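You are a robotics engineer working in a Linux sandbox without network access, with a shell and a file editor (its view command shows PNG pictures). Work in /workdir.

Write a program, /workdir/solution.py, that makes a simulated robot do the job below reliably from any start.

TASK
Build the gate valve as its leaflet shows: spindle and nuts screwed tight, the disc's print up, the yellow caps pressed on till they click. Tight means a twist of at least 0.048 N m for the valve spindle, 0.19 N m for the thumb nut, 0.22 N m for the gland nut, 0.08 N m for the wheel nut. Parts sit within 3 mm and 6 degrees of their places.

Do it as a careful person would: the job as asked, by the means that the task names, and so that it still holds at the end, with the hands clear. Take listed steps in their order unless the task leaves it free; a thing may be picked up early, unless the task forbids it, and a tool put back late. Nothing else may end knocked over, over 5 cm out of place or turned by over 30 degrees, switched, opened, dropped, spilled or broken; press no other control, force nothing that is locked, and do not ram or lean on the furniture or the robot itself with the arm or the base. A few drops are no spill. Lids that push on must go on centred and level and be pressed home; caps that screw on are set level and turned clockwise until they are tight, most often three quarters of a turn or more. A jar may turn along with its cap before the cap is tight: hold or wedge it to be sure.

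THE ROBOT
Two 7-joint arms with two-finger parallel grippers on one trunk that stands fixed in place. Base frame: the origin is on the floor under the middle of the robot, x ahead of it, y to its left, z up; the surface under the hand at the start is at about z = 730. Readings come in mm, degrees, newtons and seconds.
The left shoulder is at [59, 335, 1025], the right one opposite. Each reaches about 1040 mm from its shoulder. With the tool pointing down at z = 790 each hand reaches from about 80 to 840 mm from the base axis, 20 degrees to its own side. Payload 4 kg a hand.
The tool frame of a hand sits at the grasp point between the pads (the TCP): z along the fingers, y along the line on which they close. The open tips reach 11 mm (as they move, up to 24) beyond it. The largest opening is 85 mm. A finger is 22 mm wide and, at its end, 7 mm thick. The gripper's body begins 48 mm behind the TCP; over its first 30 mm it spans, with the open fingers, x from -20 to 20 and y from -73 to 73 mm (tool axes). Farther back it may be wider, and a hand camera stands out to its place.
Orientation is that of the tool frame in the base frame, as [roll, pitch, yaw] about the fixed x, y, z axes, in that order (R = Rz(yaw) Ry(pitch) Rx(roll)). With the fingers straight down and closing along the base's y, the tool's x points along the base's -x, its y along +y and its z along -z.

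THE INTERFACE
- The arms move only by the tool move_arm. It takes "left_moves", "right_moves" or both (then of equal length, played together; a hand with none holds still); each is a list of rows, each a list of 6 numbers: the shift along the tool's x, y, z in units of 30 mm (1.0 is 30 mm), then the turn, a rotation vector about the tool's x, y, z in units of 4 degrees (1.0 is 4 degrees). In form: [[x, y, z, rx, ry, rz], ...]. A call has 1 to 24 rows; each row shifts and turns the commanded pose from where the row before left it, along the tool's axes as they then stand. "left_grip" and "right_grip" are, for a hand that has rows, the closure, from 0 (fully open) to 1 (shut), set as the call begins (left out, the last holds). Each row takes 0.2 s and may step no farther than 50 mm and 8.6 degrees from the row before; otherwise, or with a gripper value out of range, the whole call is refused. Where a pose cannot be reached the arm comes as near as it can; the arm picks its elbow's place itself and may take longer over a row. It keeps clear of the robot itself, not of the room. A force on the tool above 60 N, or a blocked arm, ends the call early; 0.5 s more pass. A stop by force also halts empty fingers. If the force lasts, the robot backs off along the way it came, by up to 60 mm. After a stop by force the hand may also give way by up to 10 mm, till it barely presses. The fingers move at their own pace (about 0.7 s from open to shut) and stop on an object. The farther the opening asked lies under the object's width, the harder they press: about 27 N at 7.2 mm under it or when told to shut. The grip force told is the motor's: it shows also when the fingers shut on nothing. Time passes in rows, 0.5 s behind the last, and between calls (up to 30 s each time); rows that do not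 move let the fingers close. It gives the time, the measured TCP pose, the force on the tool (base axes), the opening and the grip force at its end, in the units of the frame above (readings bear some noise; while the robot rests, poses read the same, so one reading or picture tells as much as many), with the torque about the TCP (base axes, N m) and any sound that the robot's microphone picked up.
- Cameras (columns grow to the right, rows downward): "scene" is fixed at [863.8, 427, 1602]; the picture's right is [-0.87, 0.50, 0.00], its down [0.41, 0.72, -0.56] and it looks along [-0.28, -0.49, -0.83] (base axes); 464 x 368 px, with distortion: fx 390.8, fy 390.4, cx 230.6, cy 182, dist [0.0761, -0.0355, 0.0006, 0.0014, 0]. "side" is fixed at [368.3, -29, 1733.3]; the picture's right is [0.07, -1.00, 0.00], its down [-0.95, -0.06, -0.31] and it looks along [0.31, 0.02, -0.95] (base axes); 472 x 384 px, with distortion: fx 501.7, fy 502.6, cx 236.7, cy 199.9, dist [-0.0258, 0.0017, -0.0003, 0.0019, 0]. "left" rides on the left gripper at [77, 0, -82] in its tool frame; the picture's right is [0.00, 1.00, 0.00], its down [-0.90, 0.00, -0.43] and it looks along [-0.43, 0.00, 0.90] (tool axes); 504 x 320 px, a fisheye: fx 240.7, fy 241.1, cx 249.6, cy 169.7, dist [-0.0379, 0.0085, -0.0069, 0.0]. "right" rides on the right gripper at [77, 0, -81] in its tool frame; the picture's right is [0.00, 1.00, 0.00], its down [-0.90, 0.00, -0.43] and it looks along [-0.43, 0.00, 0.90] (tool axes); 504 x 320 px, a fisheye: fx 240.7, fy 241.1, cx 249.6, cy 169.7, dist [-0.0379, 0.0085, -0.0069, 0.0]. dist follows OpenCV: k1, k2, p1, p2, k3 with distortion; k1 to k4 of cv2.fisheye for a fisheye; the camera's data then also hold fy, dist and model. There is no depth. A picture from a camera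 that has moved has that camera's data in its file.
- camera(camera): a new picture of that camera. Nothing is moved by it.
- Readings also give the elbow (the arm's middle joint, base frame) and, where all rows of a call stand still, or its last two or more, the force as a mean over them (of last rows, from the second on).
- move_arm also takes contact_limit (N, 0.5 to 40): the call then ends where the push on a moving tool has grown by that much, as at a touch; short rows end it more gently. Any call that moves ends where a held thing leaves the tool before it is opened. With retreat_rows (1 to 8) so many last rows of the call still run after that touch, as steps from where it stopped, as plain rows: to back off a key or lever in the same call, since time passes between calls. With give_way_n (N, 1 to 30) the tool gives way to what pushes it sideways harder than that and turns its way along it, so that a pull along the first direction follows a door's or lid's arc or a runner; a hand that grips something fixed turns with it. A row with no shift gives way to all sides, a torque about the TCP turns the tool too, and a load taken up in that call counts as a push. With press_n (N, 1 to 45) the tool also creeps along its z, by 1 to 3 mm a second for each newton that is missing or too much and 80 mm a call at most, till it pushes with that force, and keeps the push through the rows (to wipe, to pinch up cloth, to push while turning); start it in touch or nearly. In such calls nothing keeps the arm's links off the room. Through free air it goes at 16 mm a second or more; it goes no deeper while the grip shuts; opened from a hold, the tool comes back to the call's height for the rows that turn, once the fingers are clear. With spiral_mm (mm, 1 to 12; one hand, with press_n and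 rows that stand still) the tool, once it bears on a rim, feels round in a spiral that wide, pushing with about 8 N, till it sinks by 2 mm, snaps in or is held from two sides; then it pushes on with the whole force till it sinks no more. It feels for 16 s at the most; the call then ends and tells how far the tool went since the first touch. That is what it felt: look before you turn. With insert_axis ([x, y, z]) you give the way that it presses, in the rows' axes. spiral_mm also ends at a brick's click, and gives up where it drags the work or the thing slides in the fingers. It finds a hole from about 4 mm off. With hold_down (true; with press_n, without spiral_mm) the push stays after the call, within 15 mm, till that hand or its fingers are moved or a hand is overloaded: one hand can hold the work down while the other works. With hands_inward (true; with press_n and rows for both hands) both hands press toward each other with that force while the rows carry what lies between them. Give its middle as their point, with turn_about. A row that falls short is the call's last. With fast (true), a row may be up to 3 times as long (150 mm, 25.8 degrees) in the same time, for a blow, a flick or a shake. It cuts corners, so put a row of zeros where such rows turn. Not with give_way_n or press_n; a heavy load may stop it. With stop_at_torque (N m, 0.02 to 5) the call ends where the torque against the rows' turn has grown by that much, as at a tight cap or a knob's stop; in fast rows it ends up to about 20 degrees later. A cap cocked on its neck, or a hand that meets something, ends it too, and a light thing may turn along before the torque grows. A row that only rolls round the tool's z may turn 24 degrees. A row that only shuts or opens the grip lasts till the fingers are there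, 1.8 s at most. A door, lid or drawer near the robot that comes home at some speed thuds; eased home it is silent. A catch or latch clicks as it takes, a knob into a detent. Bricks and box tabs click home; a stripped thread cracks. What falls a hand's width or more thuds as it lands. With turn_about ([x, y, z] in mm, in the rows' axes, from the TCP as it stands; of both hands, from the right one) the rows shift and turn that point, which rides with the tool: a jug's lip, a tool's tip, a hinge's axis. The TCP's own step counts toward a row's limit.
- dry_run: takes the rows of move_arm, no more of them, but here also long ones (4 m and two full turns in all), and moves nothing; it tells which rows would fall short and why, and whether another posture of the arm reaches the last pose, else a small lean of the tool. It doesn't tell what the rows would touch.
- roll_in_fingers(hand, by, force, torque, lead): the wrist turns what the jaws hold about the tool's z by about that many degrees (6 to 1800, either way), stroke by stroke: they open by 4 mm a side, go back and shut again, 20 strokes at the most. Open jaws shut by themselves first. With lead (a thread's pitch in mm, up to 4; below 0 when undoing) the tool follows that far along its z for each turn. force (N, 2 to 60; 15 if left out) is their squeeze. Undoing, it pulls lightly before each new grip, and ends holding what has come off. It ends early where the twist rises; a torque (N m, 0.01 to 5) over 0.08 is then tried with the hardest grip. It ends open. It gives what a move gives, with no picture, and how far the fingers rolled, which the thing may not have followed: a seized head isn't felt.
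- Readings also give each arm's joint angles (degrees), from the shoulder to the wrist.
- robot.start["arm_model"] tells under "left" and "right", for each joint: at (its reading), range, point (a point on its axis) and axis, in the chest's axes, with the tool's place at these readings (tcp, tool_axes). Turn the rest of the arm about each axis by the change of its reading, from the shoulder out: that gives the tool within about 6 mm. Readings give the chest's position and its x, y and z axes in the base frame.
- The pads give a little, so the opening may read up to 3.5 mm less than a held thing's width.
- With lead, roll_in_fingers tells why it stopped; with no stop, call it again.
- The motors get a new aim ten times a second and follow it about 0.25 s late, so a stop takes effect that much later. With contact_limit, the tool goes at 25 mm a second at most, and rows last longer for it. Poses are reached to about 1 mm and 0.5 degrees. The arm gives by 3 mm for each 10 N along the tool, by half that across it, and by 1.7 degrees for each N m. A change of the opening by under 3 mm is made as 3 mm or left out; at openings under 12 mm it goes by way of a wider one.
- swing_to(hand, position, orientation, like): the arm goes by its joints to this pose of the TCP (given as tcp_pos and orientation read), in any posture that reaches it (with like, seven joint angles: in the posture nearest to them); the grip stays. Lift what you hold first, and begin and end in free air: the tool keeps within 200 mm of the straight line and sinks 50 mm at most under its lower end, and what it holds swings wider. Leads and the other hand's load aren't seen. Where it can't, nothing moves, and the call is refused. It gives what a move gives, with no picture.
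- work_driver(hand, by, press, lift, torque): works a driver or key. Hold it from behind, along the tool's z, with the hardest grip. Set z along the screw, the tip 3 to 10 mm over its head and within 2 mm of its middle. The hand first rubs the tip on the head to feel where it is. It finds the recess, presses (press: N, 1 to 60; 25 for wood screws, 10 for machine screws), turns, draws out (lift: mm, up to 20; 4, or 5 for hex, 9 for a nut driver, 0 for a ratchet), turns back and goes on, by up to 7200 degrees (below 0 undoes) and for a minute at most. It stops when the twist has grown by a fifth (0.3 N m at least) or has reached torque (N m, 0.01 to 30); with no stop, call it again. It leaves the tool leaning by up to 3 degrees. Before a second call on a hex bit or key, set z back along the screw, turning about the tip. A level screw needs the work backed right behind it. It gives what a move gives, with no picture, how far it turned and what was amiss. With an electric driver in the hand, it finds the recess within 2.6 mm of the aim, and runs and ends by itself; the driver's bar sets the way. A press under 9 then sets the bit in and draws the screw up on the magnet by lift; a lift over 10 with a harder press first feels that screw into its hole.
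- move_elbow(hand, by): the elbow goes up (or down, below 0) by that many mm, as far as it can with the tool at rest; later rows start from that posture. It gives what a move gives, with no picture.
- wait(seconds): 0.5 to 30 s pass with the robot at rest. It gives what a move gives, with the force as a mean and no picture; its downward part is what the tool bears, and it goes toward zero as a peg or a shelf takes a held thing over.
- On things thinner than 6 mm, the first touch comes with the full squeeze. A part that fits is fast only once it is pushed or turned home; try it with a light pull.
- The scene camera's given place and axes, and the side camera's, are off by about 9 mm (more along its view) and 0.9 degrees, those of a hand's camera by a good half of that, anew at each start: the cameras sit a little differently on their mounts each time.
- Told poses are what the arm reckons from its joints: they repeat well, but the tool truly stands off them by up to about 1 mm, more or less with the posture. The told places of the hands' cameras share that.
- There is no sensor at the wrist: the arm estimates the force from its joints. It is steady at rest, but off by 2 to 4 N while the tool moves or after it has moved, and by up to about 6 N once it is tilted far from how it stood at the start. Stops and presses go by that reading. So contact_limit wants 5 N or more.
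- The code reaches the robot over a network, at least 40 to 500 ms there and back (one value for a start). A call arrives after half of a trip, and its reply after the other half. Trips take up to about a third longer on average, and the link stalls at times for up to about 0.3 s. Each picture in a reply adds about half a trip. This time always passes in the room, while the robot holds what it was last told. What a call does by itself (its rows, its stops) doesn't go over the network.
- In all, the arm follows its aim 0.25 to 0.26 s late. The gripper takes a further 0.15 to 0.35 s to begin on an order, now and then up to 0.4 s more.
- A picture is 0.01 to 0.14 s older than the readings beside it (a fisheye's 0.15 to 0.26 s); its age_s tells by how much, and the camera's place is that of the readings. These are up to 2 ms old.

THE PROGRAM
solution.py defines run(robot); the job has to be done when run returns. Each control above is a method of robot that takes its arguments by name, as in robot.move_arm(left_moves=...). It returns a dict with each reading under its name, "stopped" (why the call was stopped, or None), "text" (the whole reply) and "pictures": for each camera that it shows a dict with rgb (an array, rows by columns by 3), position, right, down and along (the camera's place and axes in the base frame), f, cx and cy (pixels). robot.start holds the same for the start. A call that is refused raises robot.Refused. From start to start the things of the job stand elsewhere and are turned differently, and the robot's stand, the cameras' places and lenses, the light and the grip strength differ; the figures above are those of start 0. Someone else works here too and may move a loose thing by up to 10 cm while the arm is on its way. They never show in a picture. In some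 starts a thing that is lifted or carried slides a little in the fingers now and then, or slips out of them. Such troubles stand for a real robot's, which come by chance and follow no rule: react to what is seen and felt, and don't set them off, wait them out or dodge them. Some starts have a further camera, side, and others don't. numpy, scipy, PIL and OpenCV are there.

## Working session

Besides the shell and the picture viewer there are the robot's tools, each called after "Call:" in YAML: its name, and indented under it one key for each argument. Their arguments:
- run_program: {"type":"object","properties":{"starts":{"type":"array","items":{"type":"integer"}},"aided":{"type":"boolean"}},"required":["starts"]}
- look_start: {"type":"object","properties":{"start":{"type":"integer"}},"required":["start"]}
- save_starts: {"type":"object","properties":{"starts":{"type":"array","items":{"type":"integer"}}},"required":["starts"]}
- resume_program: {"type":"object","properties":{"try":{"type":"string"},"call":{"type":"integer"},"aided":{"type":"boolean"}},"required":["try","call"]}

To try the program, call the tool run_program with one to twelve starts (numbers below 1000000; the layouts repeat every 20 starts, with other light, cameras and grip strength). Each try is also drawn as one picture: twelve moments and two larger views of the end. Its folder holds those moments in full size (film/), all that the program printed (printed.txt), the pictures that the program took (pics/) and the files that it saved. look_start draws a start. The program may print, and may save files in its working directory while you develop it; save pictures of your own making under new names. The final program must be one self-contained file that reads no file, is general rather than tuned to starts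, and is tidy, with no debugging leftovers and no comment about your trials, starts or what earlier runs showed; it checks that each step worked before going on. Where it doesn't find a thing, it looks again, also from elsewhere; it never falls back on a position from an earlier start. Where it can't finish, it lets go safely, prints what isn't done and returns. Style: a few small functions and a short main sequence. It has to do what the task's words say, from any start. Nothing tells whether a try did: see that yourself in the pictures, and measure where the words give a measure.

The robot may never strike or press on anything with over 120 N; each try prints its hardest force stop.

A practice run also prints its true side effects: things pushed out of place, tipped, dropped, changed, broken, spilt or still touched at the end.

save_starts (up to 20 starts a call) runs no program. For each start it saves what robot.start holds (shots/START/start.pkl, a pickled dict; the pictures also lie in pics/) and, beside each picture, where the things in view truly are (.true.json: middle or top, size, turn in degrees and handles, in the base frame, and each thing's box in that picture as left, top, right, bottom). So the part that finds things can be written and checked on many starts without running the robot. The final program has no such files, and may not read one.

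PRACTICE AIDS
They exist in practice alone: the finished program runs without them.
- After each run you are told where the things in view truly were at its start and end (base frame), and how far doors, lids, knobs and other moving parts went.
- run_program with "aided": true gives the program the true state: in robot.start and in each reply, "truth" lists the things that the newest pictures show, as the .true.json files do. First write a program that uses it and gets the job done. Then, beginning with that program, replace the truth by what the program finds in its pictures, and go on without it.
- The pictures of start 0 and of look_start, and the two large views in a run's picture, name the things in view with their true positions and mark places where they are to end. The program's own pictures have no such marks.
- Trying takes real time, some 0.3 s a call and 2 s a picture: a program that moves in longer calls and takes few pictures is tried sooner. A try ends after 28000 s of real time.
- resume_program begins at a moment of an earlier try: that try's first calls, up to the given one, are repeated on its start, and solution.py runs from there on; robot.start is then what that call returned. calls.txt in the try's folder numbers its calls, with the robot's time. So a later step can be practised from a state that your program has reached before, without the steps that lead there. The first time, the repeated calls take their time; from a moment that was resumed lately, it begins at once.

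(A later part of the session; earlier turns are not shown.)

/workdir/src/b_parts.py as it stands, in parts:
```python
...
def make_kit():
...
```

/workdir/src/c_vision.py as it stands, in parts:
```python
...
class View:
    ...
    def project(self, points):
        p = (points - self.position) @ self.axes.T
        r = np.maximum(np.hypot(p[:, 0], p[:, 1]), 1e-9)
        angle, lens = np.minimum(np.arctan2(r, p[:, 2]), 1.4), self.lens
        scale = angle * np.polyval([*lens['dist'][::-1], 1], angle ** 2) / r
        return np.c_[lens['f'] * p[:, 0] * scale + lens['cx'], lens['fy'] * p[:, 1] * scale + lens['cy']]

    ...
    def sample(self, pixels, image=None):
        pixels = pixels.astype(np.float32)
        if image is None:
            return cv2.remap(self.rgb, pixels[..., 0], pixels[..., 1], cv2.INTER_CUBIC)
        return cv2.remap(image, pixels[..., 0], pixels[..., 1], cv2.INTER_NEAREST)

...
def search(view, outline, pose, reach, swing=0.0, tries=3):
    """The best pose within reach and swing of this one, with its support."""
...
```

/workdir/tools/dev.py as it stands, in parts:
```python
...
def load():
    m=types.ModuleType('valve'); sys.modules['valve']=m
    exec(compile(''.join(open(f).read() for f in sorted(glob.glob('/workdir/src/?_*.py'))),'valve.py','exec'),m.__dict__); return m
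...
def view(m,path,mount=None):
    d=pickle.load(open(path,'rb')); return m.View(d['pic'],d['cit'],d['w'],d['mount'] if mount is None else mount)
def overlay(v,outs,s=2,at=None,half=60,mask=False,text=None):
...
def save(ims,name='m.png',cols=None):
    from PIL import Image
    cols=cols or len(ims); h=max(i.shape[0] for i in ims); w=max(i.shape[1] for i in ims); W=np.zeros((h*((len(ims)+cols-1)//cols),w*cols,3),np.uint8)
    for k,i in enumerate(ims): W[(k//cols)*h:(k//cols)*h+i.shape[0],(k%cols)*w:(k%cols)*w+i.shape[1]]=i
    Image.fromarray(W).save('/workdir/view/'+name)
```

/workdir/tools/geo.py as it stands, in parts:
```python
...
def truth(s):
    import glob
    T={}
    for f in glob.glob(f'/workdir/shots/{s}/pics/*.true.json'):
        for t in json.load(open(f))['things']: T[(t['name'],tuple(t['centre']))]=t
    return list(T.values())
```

Call:
run_program:
  starts: [8,3,19]

```text
start 8: the program ran to its end; ended at 190 s after 126 calls; force stops 0; side effects: none; picture: runs/013_start8/film.png
truly, at the start (base frame, mm): gate wedge middle [738.0, 317.0, 785.0], turned -76.0 degrees; thrust washer middle [768.0, 208.0, 757.0], turned -76.0 degrees; bonnet gasket middle [598.0, 225.0, 758.0], turned -76.0 degrees; valve bonnet middle [567.0, 19.0, 762.0], turned -92.0 degrees; bonnet washer middle [761.0, -239.0, 757.0], turned -97.0 degrees; bonnet washer middle [706.0, -233.0, 757.0], turned -97.0 degrees; packing ring middle [665.0, 298.0, 757.0], turned -76.0 degrees; packing ring middle [679.0, 245.0, 757.0], turned -76.0 degrees; packing ring middle [692.0, 193.0, 757.0], turned -76.0 degrees; packing gland middle [652.0, -226.0, 754.0], turned -97.0 degrees; spare handwheel middle [566.0, -112.0, 734.0], turned -74.0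 degrees; wheel disc middle [645.0, -280.0, 757.0], turned -97.0 degrees; valve spindle middle [754.0, 260.0, 807.0], turned -76.0 degrees; thumb nut middle [755.0, -293.0, 755.0], turned -97.0 degrees; stud cap middle [748.0, -346.0, 755.0], turned -97.0 degrees; thumb nut middle [700.0, -286.0, 755.0], turned -97.0 degrees
truly, at the end (base frame, mm): gate wedge middle [737.0, 316.0, 785.0], turned -76.0 degrees; thrust washer middle [766.0, 208.0, 757.0], turned -76.0 degrees; bonnet gasket middle [597.0, 224.0, 758.0], turned -76.0 degrees; valve bonnet middle [567.0, 19.0, 762.0], turned -92.0 degrees; bonnet washer middle [761.0, -239.0, 757.0], turned -97.0 degrees; bonnet washer middle [706.0, -233.0, 757.0], turned -97.0 degrees; packing ring middle [664.0, 297.0, 757.0], turned -76.0 degrees; packing ring middle [677.0, 245.0, 757.0], turned -76.0 degrees; packing ring middle [691.0, 192.0, 757.0], turned -76.0 degrees; packing gland middle [652.0, -226.0, 754.0], turned -97.0 degrees; spare handwheel middle [566.0, -112.0, 734.0], turned -74.0 degrees; wheel disc middle [645.0, -280.0, 757.0], turned -97.0 degrees; valve spindle middle [821.0, 284.0, 748.0], turned -67.0 degrees; thumb nut middle [755.0, -293.0, 755.0], turned -97.0 degrees; stud cap middle [748.0, -346.0, 755.0], turned -97.0 degrees; thumb nut middle [700.0, -286.0, 755.0], turned -97.0 degrees
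left [0.5, 0.49, 0.58] [ -0.57   5.48  -7.62   0.3    0.16   0.01  -0.26 670.47 242.97  14.33 739.57 -20.52  -0.07 566.67  19.36  -2.34] 49.5
right [0.54, 0.57, 0.65] [   3.57   -0.26   -6.82    0.55   -0.21   -0.29   -0.05  668.87 -282.39   -6.48  738.58  -19.16    0.07  564.26 -113.41   16.13] 129.2
190.1

start 3: the program ran to its end; ended at 188 s after 126 calls; force stops 0; side effects: none; picture: runs/013_start3/film.png
truly, at the start (base frame, mm): gate wedge middle [769.0, 284.0, 785.0], turned -90.0 degrees; thrust washer middle [769.0, 171.0, 757.0], turned -90.0 degrees; bonnet gasket middle [610.0, 230.0, 758.0], turned -90.0 degrees; valve bonnet middle [616.0, 26.0, 762.0], turned -88.0 degrees; bonnet washer middle [789.0, -251.0, 757.0], turned -93.0 degrees; bonnet washer middle [734.0, -248.0, 757.0], turned -93.0 degrees; packing ring middle [693.0, 283.0, 757.0], turned -90.0 degrees; packing ring middle [693.0, 229.0, 757.0], turned -90.0 degrees; packing ring middle [692.0, 175.0, 757.0], turned -90.0 degrees; packing gland middle [679.0, -245.0, 754.0], turned -93.0 degrees; spare handwheel middle [563.0, -108.0, 734.0], turned -68.0 degrees; wheel disc middle [676.0, -299.0, 757.0], turned -93.0 degrees; valve spindle middle [770.0, 224.0, 807.0], turned -90.0 degrees; thumb nut middle [786.0, -305.0, 755.0], turned -93.0 degrees; stud cap middle [783.0, -358.0, 755.0], turned -93.0 degrees; thumb nut middle [731.0, -302.0, 755.0], turned -93.0 degrees
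truly, at the end (base frame, mm): gate wedge middle [769.0, 284.0, 785.0], turned -90.0 degrees; thrust washer middle [769.0, 171.0, 757.0], turned -90.0 degrees; bonnet gasket middle [610.0, 230.0, 758.0], turned -90.0 degrees; valve bonnet middle [647.0, 12.0, 762.0], turned -98.0 degrees; bonnet washer middle [789.0, -251.0, 757.0], turned -93.0 degrees; bonnet washer middle [734.0, -248.0, 757.0], turned -93.0 degrees; packing ring middle [693.0, 283.0, 757.0], turned -90.0 degrees; packing ring middle [693.0, 229.0, 757.0], turned -90.0 degrees; packing ring middle [692.0, 175.0, 757.0], turned -90.0 degrees; packing gland middle [679.0, -245.0, 754.0], turned -93.0 degrees; spare handwheel middle [563.0, -108.0, 734.0], turned -68.0 degrees; wheel disc middle [676.0, -299.0, 757.0], turned -93.0 degrees; valve spindle middle [773.0, 227.0, 807.0], turned -88.0 degrees; thumb nut middle [786.0, -305.0, 755.0], turned -93.0 degrees; stud cap middle [783.0, -358.0, 755.0], turned -93.0 degrees; thumb nut middle [731.0, -302.0, 755.0], turned -93.0 degrees
left [0.68, 0.71, 0.84] [  2.88   1.01  -4.    -0.16   0.31   0.03  -0.38 684.31 229.12  -0.49 739.54 -20.95  -0.12 615.61  25.6    2.33] 50.3
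right [0.68, 0.51, 1.0] [   1.41   -0.19    6.57   -0.07    0.27    0.27    0.36  700.99 -300.14   -3.1   740.73  -19.6    -0.18  563.54 -109.38   21.92] 130.6
187.9

start 19: the program ran to its end; ended at 206 s after 126 calls; force stops 0; side effects: none; picture: runs/013_start19/film.png
truly, at the start (base frame, mm): gate wedge middle [770.0, 309.0, 785.0], turned -101.0 degrees; thrust washer middle [751.0, 198.0, 757.0], turned -101.0 degrees; bonnet gasket middle [604.0, 284.0, 758.0], turned -101.0 degrees; valve bonnet middle [639.0, 73.0, 762.0], turned -85.0 degrees; bonnet washer middle [728.0, -208.0, 757.0], turned -76.0 degrees; bonnet washer middle [674.0, -222.0, 757.0], turned -76.0 degrees; packing ring middle [696.0, 322.0, 757.0], turned -101.0 degrees; packing ring middle [686.0, 269.0, 757.0], turned -101.0 degrees; packing ring middle [676.0, 216.0, 757.0], turned -101.0 degrees; packing gland middle [621.0, -235.0, 754.0], turned -76.0 degrees; spare handwheel middle [578.0, -90.0, 734.0], turned -75.0 degrees; wheel disc middle [634.0, -288.0, 757.0], turned -76.0 degrees; valve spindle middle [761.0, 250.0, 807.0], turned -101.0 degrees; thumb nut middle [741.0, -261.0, 755.0], turned -76.0 degrees; stud cap middle [754.0, -313.0, 755.0], turned -76.0 degrees; thumb nut middle [688.0, -274.0, 755.0], turned -76.0 degrees
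truly, at the end (base frame, mm): gate wedge middle [770.0, 309.0, 785.0], turned -101.0 degrees; thrust washer middle [751.0, 198.0, 757.0], turned -101.0 degrees; bonnet gasket middle [604.0, 284.0, 758.0], turned -101.0 degrees; valve bonnet middle [639.0, 73.0, 762.0], turned -85.0 degrees; bonnet washer middle [728.0, -208.0, 757.0], turned -76.0 degrees; bonnet washer middle [674.0, -222.0, 757.0], turned -76.0 degrees; packing ring middle [696.0, 322.0, 757.0], turned -101.0 degrees; packing ring middle [686.0, 269.0, 757.0], turned -101.0 degrees; packing ring middle [676.0, 216.0, 757.0], turned -101.0 degrees; packing gland middle [621.0, -235.0, 754.0], turned -76.0 degrees; spare handwheel middle [578.0, -90.0, 734.0], turned -75.0 degrees; wheel disc middle [634.0, -288.0, 757.0], turned -76.0 degrees; valve spindle middle [764.0, 253.0, 807.0], turned -100.0 degrees; thumb nut middle [741.0, -261.0, 755.0], turned -76.0 degrees; stud cap middle [754.0, -313.0, 755.0], turned -76.0 degrees; thumb nut middle [688.0, -274.0, 755.0], turned -76.0 degrees
left [0.89, 0.83, 0.91] [  1.28   2.58   1.48  -0.32  -0.09  -0.34  -0.47 678.62 269.49 -10.59 740.45 -21.39  -0.09 639.82  72.1    4.47] 52.4
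right [0.94, 0.7, 0.62] [   3.11    4.78    2.75    0.43   -0.14    0.06   -0.42  659.96 -280.98   14.14  742.18  -19.52   -0.1   579.92  -89.65   13.82] 138.8
205.8
```

```bash
cd /workdir; head -66 runs/013_start8/log.txt | grep -v camera | cut -c1-200 | sed 's/ o [^F]*F/ F/; s/ T [^w]*w/ w/'; cat > tools/tv2.py <<'E'
import dev,pickle,sys,numpy as np; m=dev.load()
ims=[]
kit={p.name:p for l in m.make_kit() for p in l}
for s in (8,3,19):
    d=f'/workdir/runs/013_start{s}/'
    for name,n,pose in pickle.load(open(d+'out.pkl','rb')):
        v=dev.view(m,d+f'v{n:04d}.pkl'); p=kit[name]; big=p.width>40 or name=='bonnet'
        ims.append(dev.overlay(v,[],1 if big else 3,pose[:3]+m.UP*p.outline[:,2].max(),120 if big else 40,text=name))
n=len(ims)//3
dev.save([ims[k*n+i] for k in range(3) for i in range(7)]+[ims[k*n+i] for k in range(3) for i in range(7,n)][:0],'a.png',7)
dev.save([ims[k*n+i] for k in range(3) for i in range(6,n)],'b.png',n-6)
E
cd tools; python3 tv2.py
```

```text
1 t1.2 move_arm left 1 {'left_grip': 0.41} p 423.6 176.8 1118.5 F 0.1 -0.2 -0.1 w 50.4 g 0.0 q -10 16 -44 80 11 89 146
2 t8.9 swing_to left 0 {} p 512.9 340.0 1019.2 F 0.0 1.4 0.2 w 50.4 g 0.1 q -12 1 -10 124 -5 17 7
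3 t10.3 move_arm right 1 {'right_grip': 0.41} p 319.8 -559.8 1059.1 F 1.1 -0.7 -0.8 w 50.4 g 0.0 q -40 6 2 98 -0 76 -138
4 t18.4 swing_to right 0 {} p 512.8 -339.7 1019.7 F 0.1 -1.3 -1.0 w 50.4 g 0.0 q -18 1 -16 124 -4 16 6
5 t20.6 swing_to left 0 {} p 558.8 264.0 964.7 F 0.1 1.5 -0.1 w 50.4 g 0.1 q 11 15 0 114 15 22 -23
6 t21.4 move_arm left 1 {} p 558.8 263.9 964.4 F 0.0 1.6 -0.3 w 50.4 g 0.1 q 11 15 0 114 15 22 -23
8 t25.8 swing_to left 0 {} p 641.1 184.3 872.1 F 1.5 0.2 -1.3 w 50.4 g 0.1 q 53 56 55 75 -22 59 -66
9 t26.6 move_arm left 1 {} p 641.0 184.8 872.2 F 1.4 0.3 -1.2 w 50.4 g 0.1 q 53 56 55 75 -22 59 -66
11 t34.4 swing_to left 0 {} p 643.8 326.2 858.5 F 0.7 1.2 0.8 w 50.4 g 0.1 q -45 60 -56 82 15 48 72
12 t35.2 move_arm left 1 {} p 643.8 326.1 858.4 F 0.7 1.2 0.9 w 50.4 g 0.0 q -45 60 -56 82 15 48 72
14 t39.8 swing_to left 0 {} p 662.3 15.4 917.9 F 1.5 0.5 -0.2 w 50.4 g 0.1 q 29 38 2 84 1 28 -4
15 t40.6 move_arm left 1 {} p 662.3 15.7 917.6 F 1.4 0.6 -0.1 w 50.4 g 0.1 q 29 38 2 84 1 28 -4
17 t42.8 swing_to left 0 {} p 529.9 65.1 904.6 F 1.7 0.1 0.6 w 50.4 g 0.1 q 38 26 8 108 3 21 -14
18 t43.5 move_arm left 1 {} p 529.9 65.0 904.4 F 1.8 0.0 0.8 w 50.4 g 0.1 q 38 26 8 108 3 22 -14
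20 t48.8 swing_to left 0 {} p 722.7 50.5 845.4 F -0.5 2.5 0.2 w 50.8 g 0.3 q -16 70 -55 67 13 38 64
21 t49.5 move_arm left 1 {} p 722.8 50.5 846.2 F 0.0 2.7 -0.4 w 50.4 g 0.1 q -16 70 -55 67 13 38 64
23 t51.4 move_arm left 1 {'left_grip': 0.59} p 722.8 50.4 846.2 F 0.1 2.6 -0.3 w 34.3 g 0.0 q -16 70 -55 67 13 38 64
24 t53.9 swing_to left 0 {} p 730.2 320.0 939.6 F 0.6 0.2 -0.6 w 34.3 g 0.1 q -20 38 -19 89 -22 24 51
25 t55.0 move_arm left 2 {} p 730.2 320.1 858.7 F 0.5 0.9 0.0 w 34.3 g 0.1 q -22 46 -24 93 -22 12 55
26 t55.8 move_arm left 1 {} p 730.3 320.0 858.7 F 0.4 1.0 0.0 w 34.3 g 0.1 q -22 46 -23 93 -22 12 55
28 t56.9 move_arm left 2 {} p 730.1 319.6 939.1 F 0.0 1.6 -1.0 w 34.3 g 0.0 q -20 38 -19 89 -21 23 50
29 t58.1 move_arm left 1 {'left_grip': 0.69} p 730.3 319.6 939.4 F -0.5 1.8 0.2 w 26.2 g 0.1 q -20 38 -19 89 -21 23 50
30 t59.4 swing_to left 0 {} p 747.2 262.3 938.8 F 0.5 1.2 -0.5 w 26.2 g 0.1 q -11 39 -16 87 -16 22 39
31 t60.3 move_arm left 1 {} p 747.1 262.6 903.0 F -0.4 0.9 -0.4 w 26.2 g 0.0 q -12 42 -18 89 -16 17 41
32 t61.1 move_arm left 1 {} p 747.2 262.6 903.2 F -0.4 0.8 -0.2 w 26.2 g 0.1 q -12 42 -18 89 -16 17 41
34 t62.0 move_arm left 1 {} p 747.0 262.2 939.5 F 0.8 1.0 -0.3 w 26.2 g 0.2 q -11 38 -16 87 -15 22 39
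35 t63.6 move_arm left 1 {'left_grip': 0.13} p 747.4 262.0 939.5 F 0.9 1.3 0.3 w 74.5 g 0.1 q -12 39 -17 87 -16 22 39
36 t66.4 swing_to left 0 {} p 596.6 228.5 935.5 F 0.4 1.0 0.5 w 74.5 g 0.0 q -42 50 -58 90 5 46 72
37 t67.9 move_arm left 4 {} p 596.8 228.4 792.9 F 1.2 1.8 0.6 w 74.5 g 0.0 q -38 63 -51 95 11 31 77
38 t68.7 move_arm left 1 {} p 597.0 228.5 793.3 F 1.2 1.8 0.5 w 74.5 g 0.1 q -38 63 -51 95 11 31 77
40 t70.3 move_arm left 4 {} p 595.7 228.9 936.1 F 0.3 1.4 0.2 w 74.5 g 0.2 q -42 50 -58 90 5 47 72
41 t71.7 move_arm left 1 {'left_grip': 0.55} p 595.7 228.9 936.0 F 0.3 1.4 0.3 w 38.5 g 0.1 q -42 50 -58 90 5 47 72
42 t74.6 swing_to left 0 {} p 760.3 210.5 939.7 F 1.0 1.5 0.0 w 38.5 g 0.2 q -4 40 -15 83 -10 22 29
43 t76.0 move_arm left 4 {} p 763.9 213.1 803.0 F 0.9 2.2 5.9 w 39.2 g 2.2 q -6 53 -18 88 -8 4 33
44 t76.7 move_arm left 1 {} p 763.1 212.6 802.1 F 1.3 2.2 6.2 w 39.2 g 2.1 q -6 53 -18 89 -8 4 33
46 t78.2 move_arm left 4 {} p 758.5 210.2 932.1 F -0.4 1.9 0.3 w 38.5 g 0.1 q -4 40 -14 84 -12 21 31
47 t79.4 move_arm left 1 {'left_grip': 0.6} p 758.4 209.5 932.5 F -0.8 1.9 1.1 w 34.3 g 0.0 q -4 40 -14 84 -12 21 31
48 t80.8 swing_to left 0 {} p 684.9 196.2 940.0 F 0.4 0.9 0.9 w 34.3 g 0.0 q -4 32 -16 99 -13 14 30
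49 t82.2 move_arm left 4 {} p 685.0 196.0 797.3 F -0.7 0.6 0.0 w 34.3 g 0.0 q -7 49 -20 104 -10 -7 33
50 t83.0 move_arm left 1 {} p 684.7 196.4 797.4 F -0.6 1.5 -0.8 w 34.3 g 0.0 q -7 48 -20 104 -10 -7 33
52 t85.3 move_arm left 4 {} p 684.7 195.4 938.7 F 0.8 1.0 0.5 w 34.3 g 0.1 q -3 32 -14 99 -16 14 32
53 t87.2 move_arm left 1 {'left_grip': 0.5} p 684.6 195.4 939.3 F 0.4 1.7 0.2 w 42.3 g 0.1 q -3 32 -14 99 -16 14 32
54 t90.5 swing_to left 0 {} p 560.2 22.5 938.7 F 0.4 1.3 -0.4 w 42.3 g 0.0 q 43 25 11 111 10 7 -19
55 t91.7 move_arm left 3 {} p 560.3 22.4 831.9 F -0.2 2.0 0.0 w 42.3 g 0.1 q 45 38 14 116 8 -11 -20
56 t92.4 move_arm left 1 {} p 560.1 22.6 832.0 F 0.0 2.0 0.2 w 42.3 g 0.1 q 45 38 14 116 8 -11 -20
58 t94.5 move_arm left 3 {} p 559.6 22.2 938.2 F -0.1 1.8 -0.8 w 42.3 g 0.1 q 43 25 11 111 9 7 -18
59 t97.3 swing_to left 0 {} p 512.3 339.8 1018.7 F 1.1 0.8 -0.6 w 42.3 g 0.1 q -1 1 2 125 -6 16 8
60 t99.6 swing_to right 0 {} p 557.6 -264.5 964.0 F 1.0 -1.4 -1.1 w 50.4 g 0.1 q 9 15 -2 115 16 21 -24
61 t100.4 move_arm right 1 {} p 557.6 -264.5 964.0 F 1.0 -1.4 -1.1 w 50.4 g 0.0 q 9 15 -2 115 16 21 -24
63 t105.1 swing_to right 0 {} p 630.6 -219.5 872.3 F 2.5 1.4 -1.2 w 50.4 g 0.0 q 52 53 55 81 -21 55 -63
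64 t105.9 move_arm right 1 {} p 630.6 -220.4 872.5 F 2.3 1.2 -1.2 w 50.4 g 0.2 q 52 53 55 82 -21 55 -62
66 t113.7 swing_to right 0 {} p 633.6 -364.0 858.7 F -0.3 -0.8 -0.7 w 50.4 g 0.1 q -48 60 -55 81 14 50 76
```

View /workdir/view/a.png

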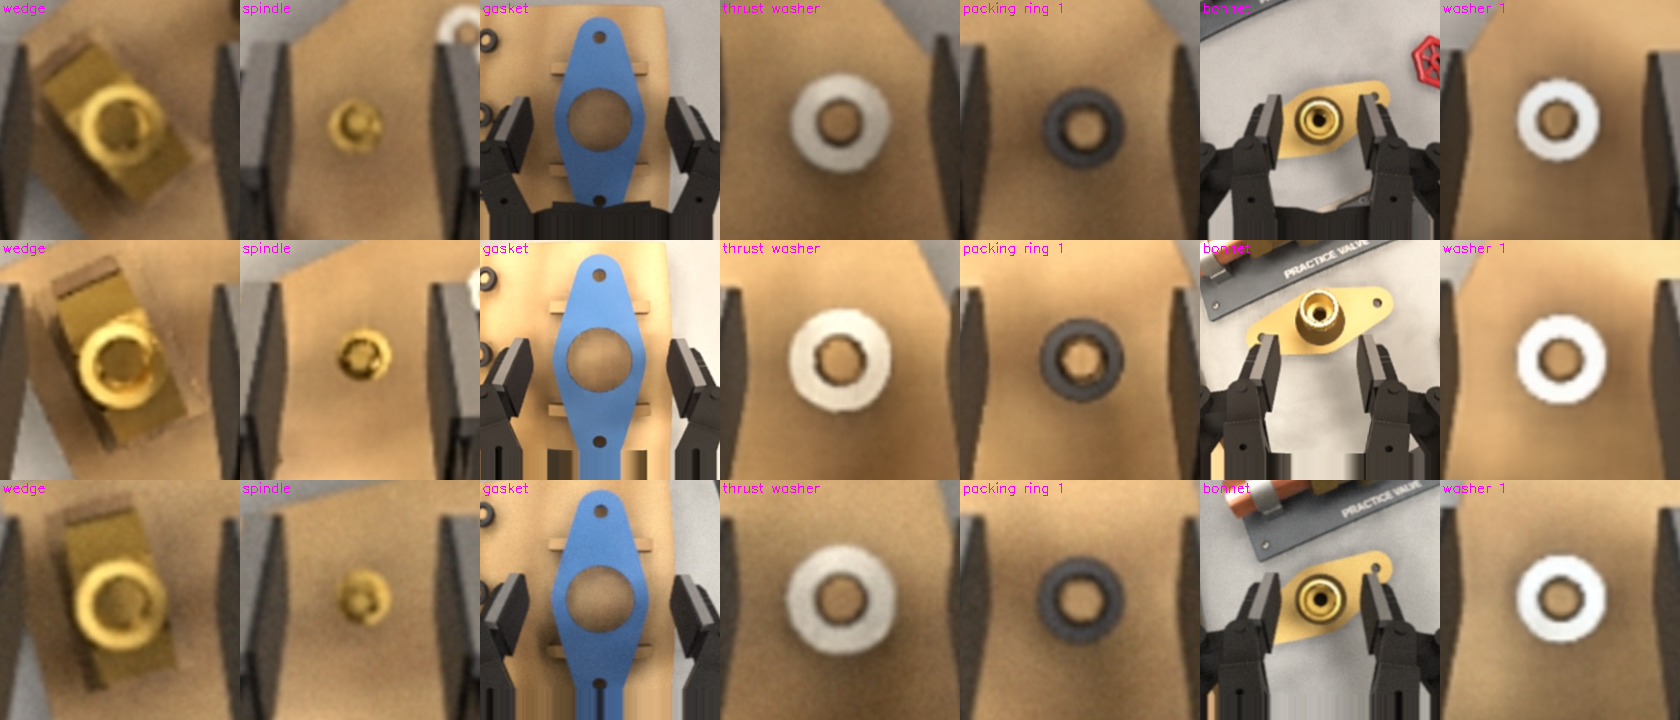

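View /workdir/view/b.png

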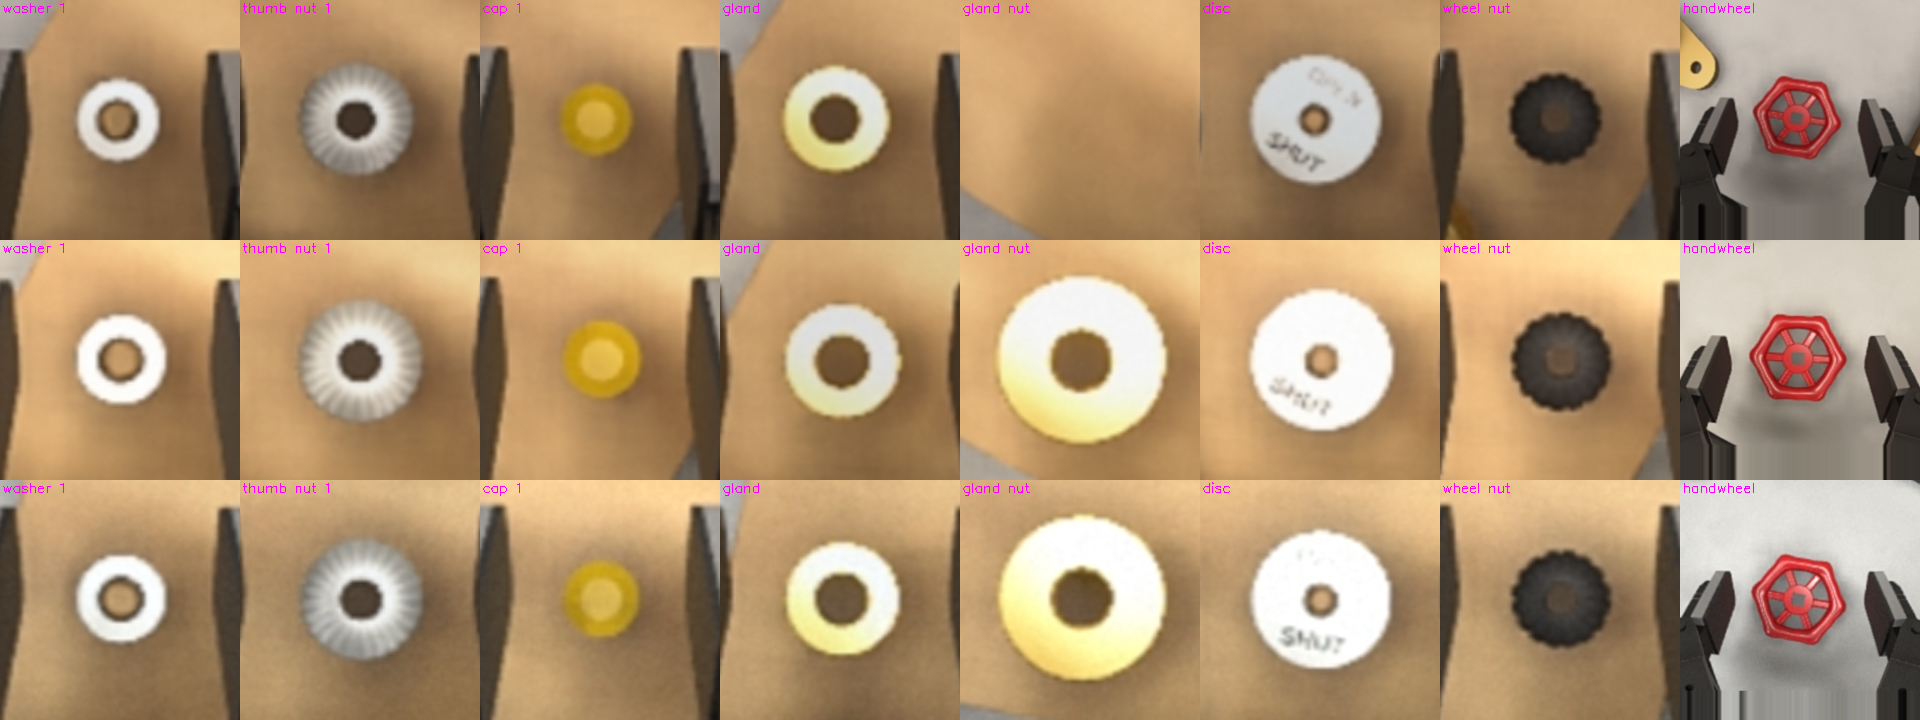

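```bash
cd /workdir/tools; python3 - <<'E'
import dev,glob; m=dev.load()
fs=sorted(glob.glob('/workdir/runs/013_start8/v*.pkl'))
dev.save([dev.overlay(dev.view(m,f),[],1,text=f[-8:-4]) for f in [fs[i] for i in (12,13,14,16,18,22)]],'m.png',3)
E
```

```text
(no output)
```

View /workdir/view/m.png

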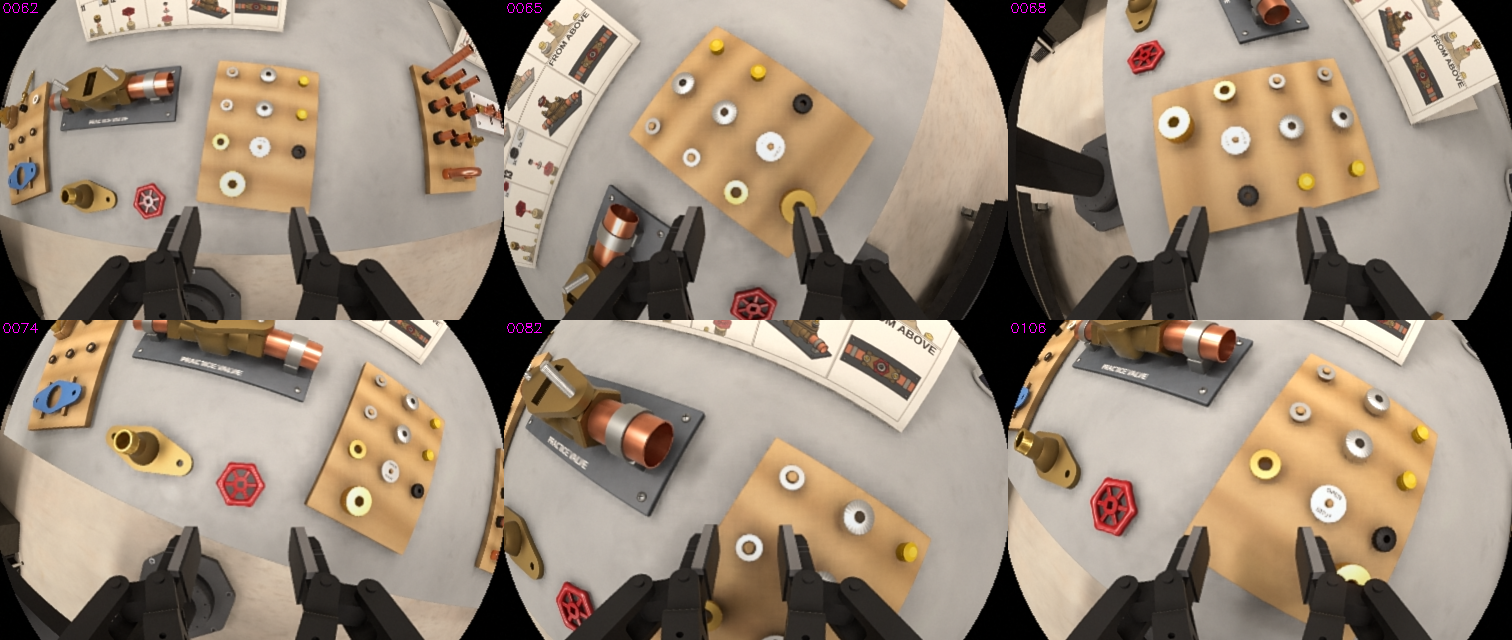

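```bash
cd /workdir; python3 - <<'E'
import sys; sys.path.insert(0,'tools')
from geo import *
print([[t['tilt'] for t in truth(s) if t['name'] in('gate wedge',)][0] for s in range(20)],[[t['tilt'] for t in truth(s) if t['name'] in('valve spindle',)][0] for s in range(20)])
for s in range(20):
    T={t['name']:t for t in truth(s)}; g,w,sp=T['bonnet gasket'],T['gate wedge'],T['valve spindle']; a=np.radians(g['yaw']+90); R=np.array([[np.cos(a),np.sin(a)],[-np.sin(a),np.cos(a)]])
    print((R@(np.array(w['centre'][:2])-sp['centre'][:2])).round(1),end=' ')
E
cd tools; cat > tv3.py <<'E'
import dev,pickle,sys,numpy as np; m=dev.load()
kit={p.name:p for l in m.make_kit() for p in l}
# radial edge profiles of the close-ups
res={}
for s in (8,3,19):
    d=f'/workdir/runs/013_start{s}/'
    for name,n,pose in pickle.load(open(d+'out.pkl','rb')):
        v=dev.view(m,d+f'v{n:04d}.pkl'); p=kit[name]
        q,sup=m.search(v,p.outline,pose,6,10 if p.swing else 0)
        top=q[:3]+m.UP*p.outline[:,2].max(); r=np.arange(1,19,.1); a=np.linspace(0,6.28,60)
        P=np.stack([top[0]+r[:,None]*np.cos(a),top[1]+r[:,None]*np.sin(a),top[2]+0*r[:,None]*a],-1)
        I=v.sample(v.project(P.reshape(-1,3)).reshape(len(r),60,2)); g=np.linalg.norm(I[6:]-I[:-6],axis=2).mean(1); rr=r[3:-3]
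        pk=[(round(float(rr[i]),1),int(g[i])) for i in range(1,len(g)-1) if g[i]>g[i-1] and g[i]>=g[i+1] and g[i]>9]
        col=lambda k:I[int((k-1)*10)].mean(0).round().astype(int).tolist()
        res.setdefault(name,[]).append(f"  {s} d{(q-pose)[[0,1,3]].round(1)} sup {sup:.2f} {pk} col {col(min(p.width/2-1.6,17))}")
for k,v in res.items(): print(k); print('\n'.join(v))
E
python3 tv3.py
```

```text
[2, 2, 2, 2, 2, 2, 2, 2, 2, 2, 2, 2, 2, 2, 2, 2, 2, 2, 2, 2] [0, 0, 0, 0, 0, 0, 0, 0, 0, 0, 0, 0, 0, 0, 0, 0, 0, 0, 0, 0]
[-1.3 60.2] [-1.7 60.5] [-1.2 60.1] [-1. 60.] [-2.3 59.3] [-0.9 59.5] [-1.3 59.5] [-2. 60.] [-1.7 59.2] [-0.8 60.2] [-0.3 60.7] [-1.1 59.1] [-1. 60.] [-1.7 60.5] [-2.8 60.3] [-1. 60.] [-1.7 60.1] [-1.9 60.7] [-1.4 59.5] [-2.4 59.6] wedge
  8 d[-1.9  0.2  0. ] sup 0.67 [(3.7, 15), (6.1, 40), (9.0, 39)] col [198, 162, 83]
  3 d[-1.4 -0.2  0. ] sup 0.60 [(3.9, 17), (4.1, 17), (4.6, 18), (6.0, 69), (9.1, 70), (10.7, 13), (11.5, 10), (18.2, 16)] col [225, 194, 100]
  19 d[-1.3  0.4  0. ] sup 0.81 [(6.0, 54), (9.0, 62), (10.9, 9)] col [228, 192, 102]
spindle
  8 d[-1.4  1.7  0. ] sup 0.81 [(3.0, 31), (5.4, 18)] col [150, 114, 51]
  3 d[-1.2  1.   0. ] sup 0.81 [(3.2, 44), (4.4, 28), (5.1, 25), (5.9, 33), (7.8, 12), (14.9, 15)] col [149, 111, 53]
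  19 d[-1.3  1.5  0. ] sup 0.81 [(3.0, 26), (4.5, 18), (4.7, 18), (7.6, 10)] col [136, 104, 51]
gasket
  8 d[-0.2  0.3  0.1] sup 1.00 [] col [98, 76, 53]
  3 d[ 0.2  0.4 -0.1] sup 1.00 [] col [154, 119, 82]
  19 d[-0.3  0.1 -0.1] sup 1.00 [] col [126, 100, 73]
thrust washer
  8 d[-0.8  0.1  0. ] sup 0.98 [(3.8, 28), (5.5, 64), (10.8, 43)] col [179, 166, 148]
  3 d[-0.3 -0.1  0. ] sup 1.00 [(4.0, 54), (5.7, 116), (10.8, 83)] col [243, 229, 202]
  19 d[-0.3 -0.3  0. ] sup 1.00 [(3.9, 36), (5.6, 78), (11.0, 59)] col [208, 197, 179]
packing ring 1
  8 d[-2.1  0.2  0. ] sup 0.79 [(3.7, 39), (5.9, 17), (9.0, 25)] col [65, 59, 56]
  3 d[-0.3 -0.3  0. ] sup 0.86 [(3.5, 72), (5.7, 31), (7.9, 13), (9.0, 50)] col [89, 82, 75]
  19 d[-0.3  0.   0. ] sup 0.72 [(4.1, 53), (5.8, 22), (9.1, 28)] col [78, 74, 71]
bonnet
  8 d[-0.  -0.7  0.4] sup 0.72 [(2.8, 21), (5.0, 45), (9.4, 58), (10.4, 38), (12.4, 68), (14.8, 30), (16.3, 22), (16.5, 22), (16.8, 22)] col [216, 191, 125]
  3 d[ 6.2 -6.4  6.4] sup 0.17 [(4.8, 15), (5.9, 10), (13.0, 17), (14.6, 10), (15.1, 11), (16.6, 14), (18.2, 9)] col [169, 143, 103]
  19 d[-0.3 -0.7  0.1] sup 0.64 [(4.2, 73), (9.8, 59), (12.4, 77), (15.6, 54)] col [223, 197, 124]
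washer 1
  8 d[-0.3  0.2  0. ] sup 1.00 [(3.1, 42), (4.5, 122), (8.7, 100), (18.5, 9)] col [231, 229, 225]
  3 d[ 0.1 -0.4  0. ] sup 1.00 [(3.2, 51), (4.5, 145), (8.7, 112)] col [253, 253, 250]
  19 d[ 0.3 -0.2  0. ] sup 1.00 [(3.2, 57), (4.7, 147), (8.7, 115)] col [248, 250, 248]
thumb nut 1
  8 d[-0.6  0.9  0. ] sup 0.79 [(4.1, 121), (7.3, 19), (7.5, 19), (7.9, 20), (12.1, 24)] col [141, 131, 120]
  3 d[-0.5  0.1  0. ] sup 0.75 [(4.2, 132), (8.2, 20), (12.2, 26)] col [171, 159, 141]
  19 d[-0.  -0.1  0. ] sup 0.77 [(2.7, 9), (4.1, 136), (7.9, 22), (11.9, 27)] col [152, 149, 140]
cap 1
  8 d[-0.3  0.6  0. ] sup 1.00 [(4.1, 28), (7.4, 24), (18.1, 10)] col [177, 137, 18]
  3 d[ 0.2 -0.5  0. ] sup 1.00 [(4.1, 35), (7.5, 30)] col [201, 155, 19]
  19 d[ 0.2 -0.3  0. ] sup 1.00 [(4.1, 31), (7.5, 28), (18.3, 10)] col [189, 154, 25]
gland
  8 d[-0.3  0.7  0. ] sup 1.00 [(3.7, 9), (5.3, 114), (11.2, 86), (12.6, 9)] col [226, 223, 183]
  3 d[-0.1 -0.7  0. ] sup 1.00 [(3.9, 9), (5.3, 117), (11.2, 85)] col [223, 222, 202]
  19 d[ 0.4 -0.5  0. ] sup 1.00 [(5.3, 129), (11.2, 104), (12.6, 10)] col [247, 248, 213]
gland nut
  8 d[-3.1 -6.2  0. ] sup 0.00 [] col [179, 139, 92]
  3 d[ 0.1 -0.5  0. ] sup 0.93 [(6.0, 115), (16.4, 80)] col [247, 241, 204]
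  19 d[ 0.5 -0.4  0. ] sup 0.91 [(6.1, 120), (16.4, 89), (17.6, 11)] col [254, 246, 199]
disc
  8 d[-0.5  0.8  0. ] sup 1.00 [(1.9, 55), (3.4, 112), (7.0, 9), (7.9, 10), (8.9, 11), (9.8, 11), (13.8, 83)] col [209, 208, 204]
  3 d[-0.1 -0.5  0. ] sup 1.00 [(1.8, 42), (3.3, 120), (7.7, 9), (13.8, 94)] col [253, 252, 249]
  19 d[-0.1 -0.3  0. ] sup 1.00 [(1.8, 59), (3.4, 131), (7.5, 9), (7.9, 9), (9.3, 10), (9.9, 11), (13.8, 105)] col [254, 254, 252]
wheel nut
  8 d[-0.4  0.9  0. ] sup 1.00 [(3.0, 13), (9.7, 61)] col [38, 34, 31]
  3 d[-0.2 -0.6  0. ] sup 1.00 [(2.7, 17), (3.6, 9), (8.2, 12), (9.7, 91)] col [57, 49, 44]
  19 d[ 0.1 -0.3  0. ] sup 1.00 [(2.7, 12), (8.1, 10), (9.7, 71)] col [46, 43, 41]
handwheel
  8 d[ 0.1  0.4 -0.9] sup 0.48 [(3.5, 16), (3.8, 16), (6.6, 13), (7.5, 15), (8.2, 14), (8.7, 16), (18.3, 33)] col [122, 54, 53]
  3 d[ 0.6 -2.4  0.1] sup 0.52 [(4.9, 15), (5.9, 18), (7.2, 17), (8.6, 11), (10.3, 9), (11.1, 12), (11.4, 12), (11.6, 12), (12.6, 10), (14.2, 16), (14.8, 16), (15.1, 16), (16.5, 30)] col [169, 86, 81]
  19 d[ 1.1 -1.3  0.1] sup 0.50 [(2.3, 19), (4.9, 13), (6.1, 29), (7.1, 22), (8.5, 14), (8.8, 14), (10.4, 16), (16.2, 26), (18.3, 34)] col [148, 66, 67]
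```

```bash
cd /workdir/tools; cat > tv4.py <<'E'
import dev,pickle,sys,numpy as np,cv2; m=dev.load()
ims=[]
def plan(v,pose,z,half,res):
    g=np.arange(-half,half+1e-6,res); X,Y=np.meshgrid(g[::-1],g[::-1],indexing='ij')
    P=np.c_[X.ravel(),Y.ravel(),0*X.ravel()]@m.rz(pose[3]).T+[pose[0],pose[1],z]
    im=np.clip(v.sample(v.project(P).reshape(*X.shape,2)),0,255).astype(np.uint8)
    for a in np.arange(-(half//5)*5,half+1,5):
        for b in np.arange(-(half//5)*5,half+1,5): cv2.circle(im,(int((half-b)/res),int((half-a)/res)),1,(0,255,0),-1)
    return im
for s,t in ((8,(566,-112,-74)),(3,(563,-108,-68)),(19,(578,-90,-75))):
    d=f'/workdir/runs/013_start{s}/'
    for name,n,pose in pickle.load(open(d+'out.pkl','rb')):
        if name=='handwheel':
            v=dev.view(m,d+f'v{n:04d}.pkl'); print(pose,t,v.position); pose[3]=t[2]+90; ims.append(plan(v,pose,737,35,.125))
dev.save(ims)
E
python3 tv4.py
```

```text
[ 564.26 -113.41  729.95   16.13] (566, -112, -74) [ 569.4  -114.15  891.22]
[ 563.54 -109.38  730.36   21.92] (563, -108, -68) [ 569.46 -107.1   878.83]
[579.92 -89.65 729.58  13.82] (578, -90, -75) [582.35 -91.64 880.06]
```

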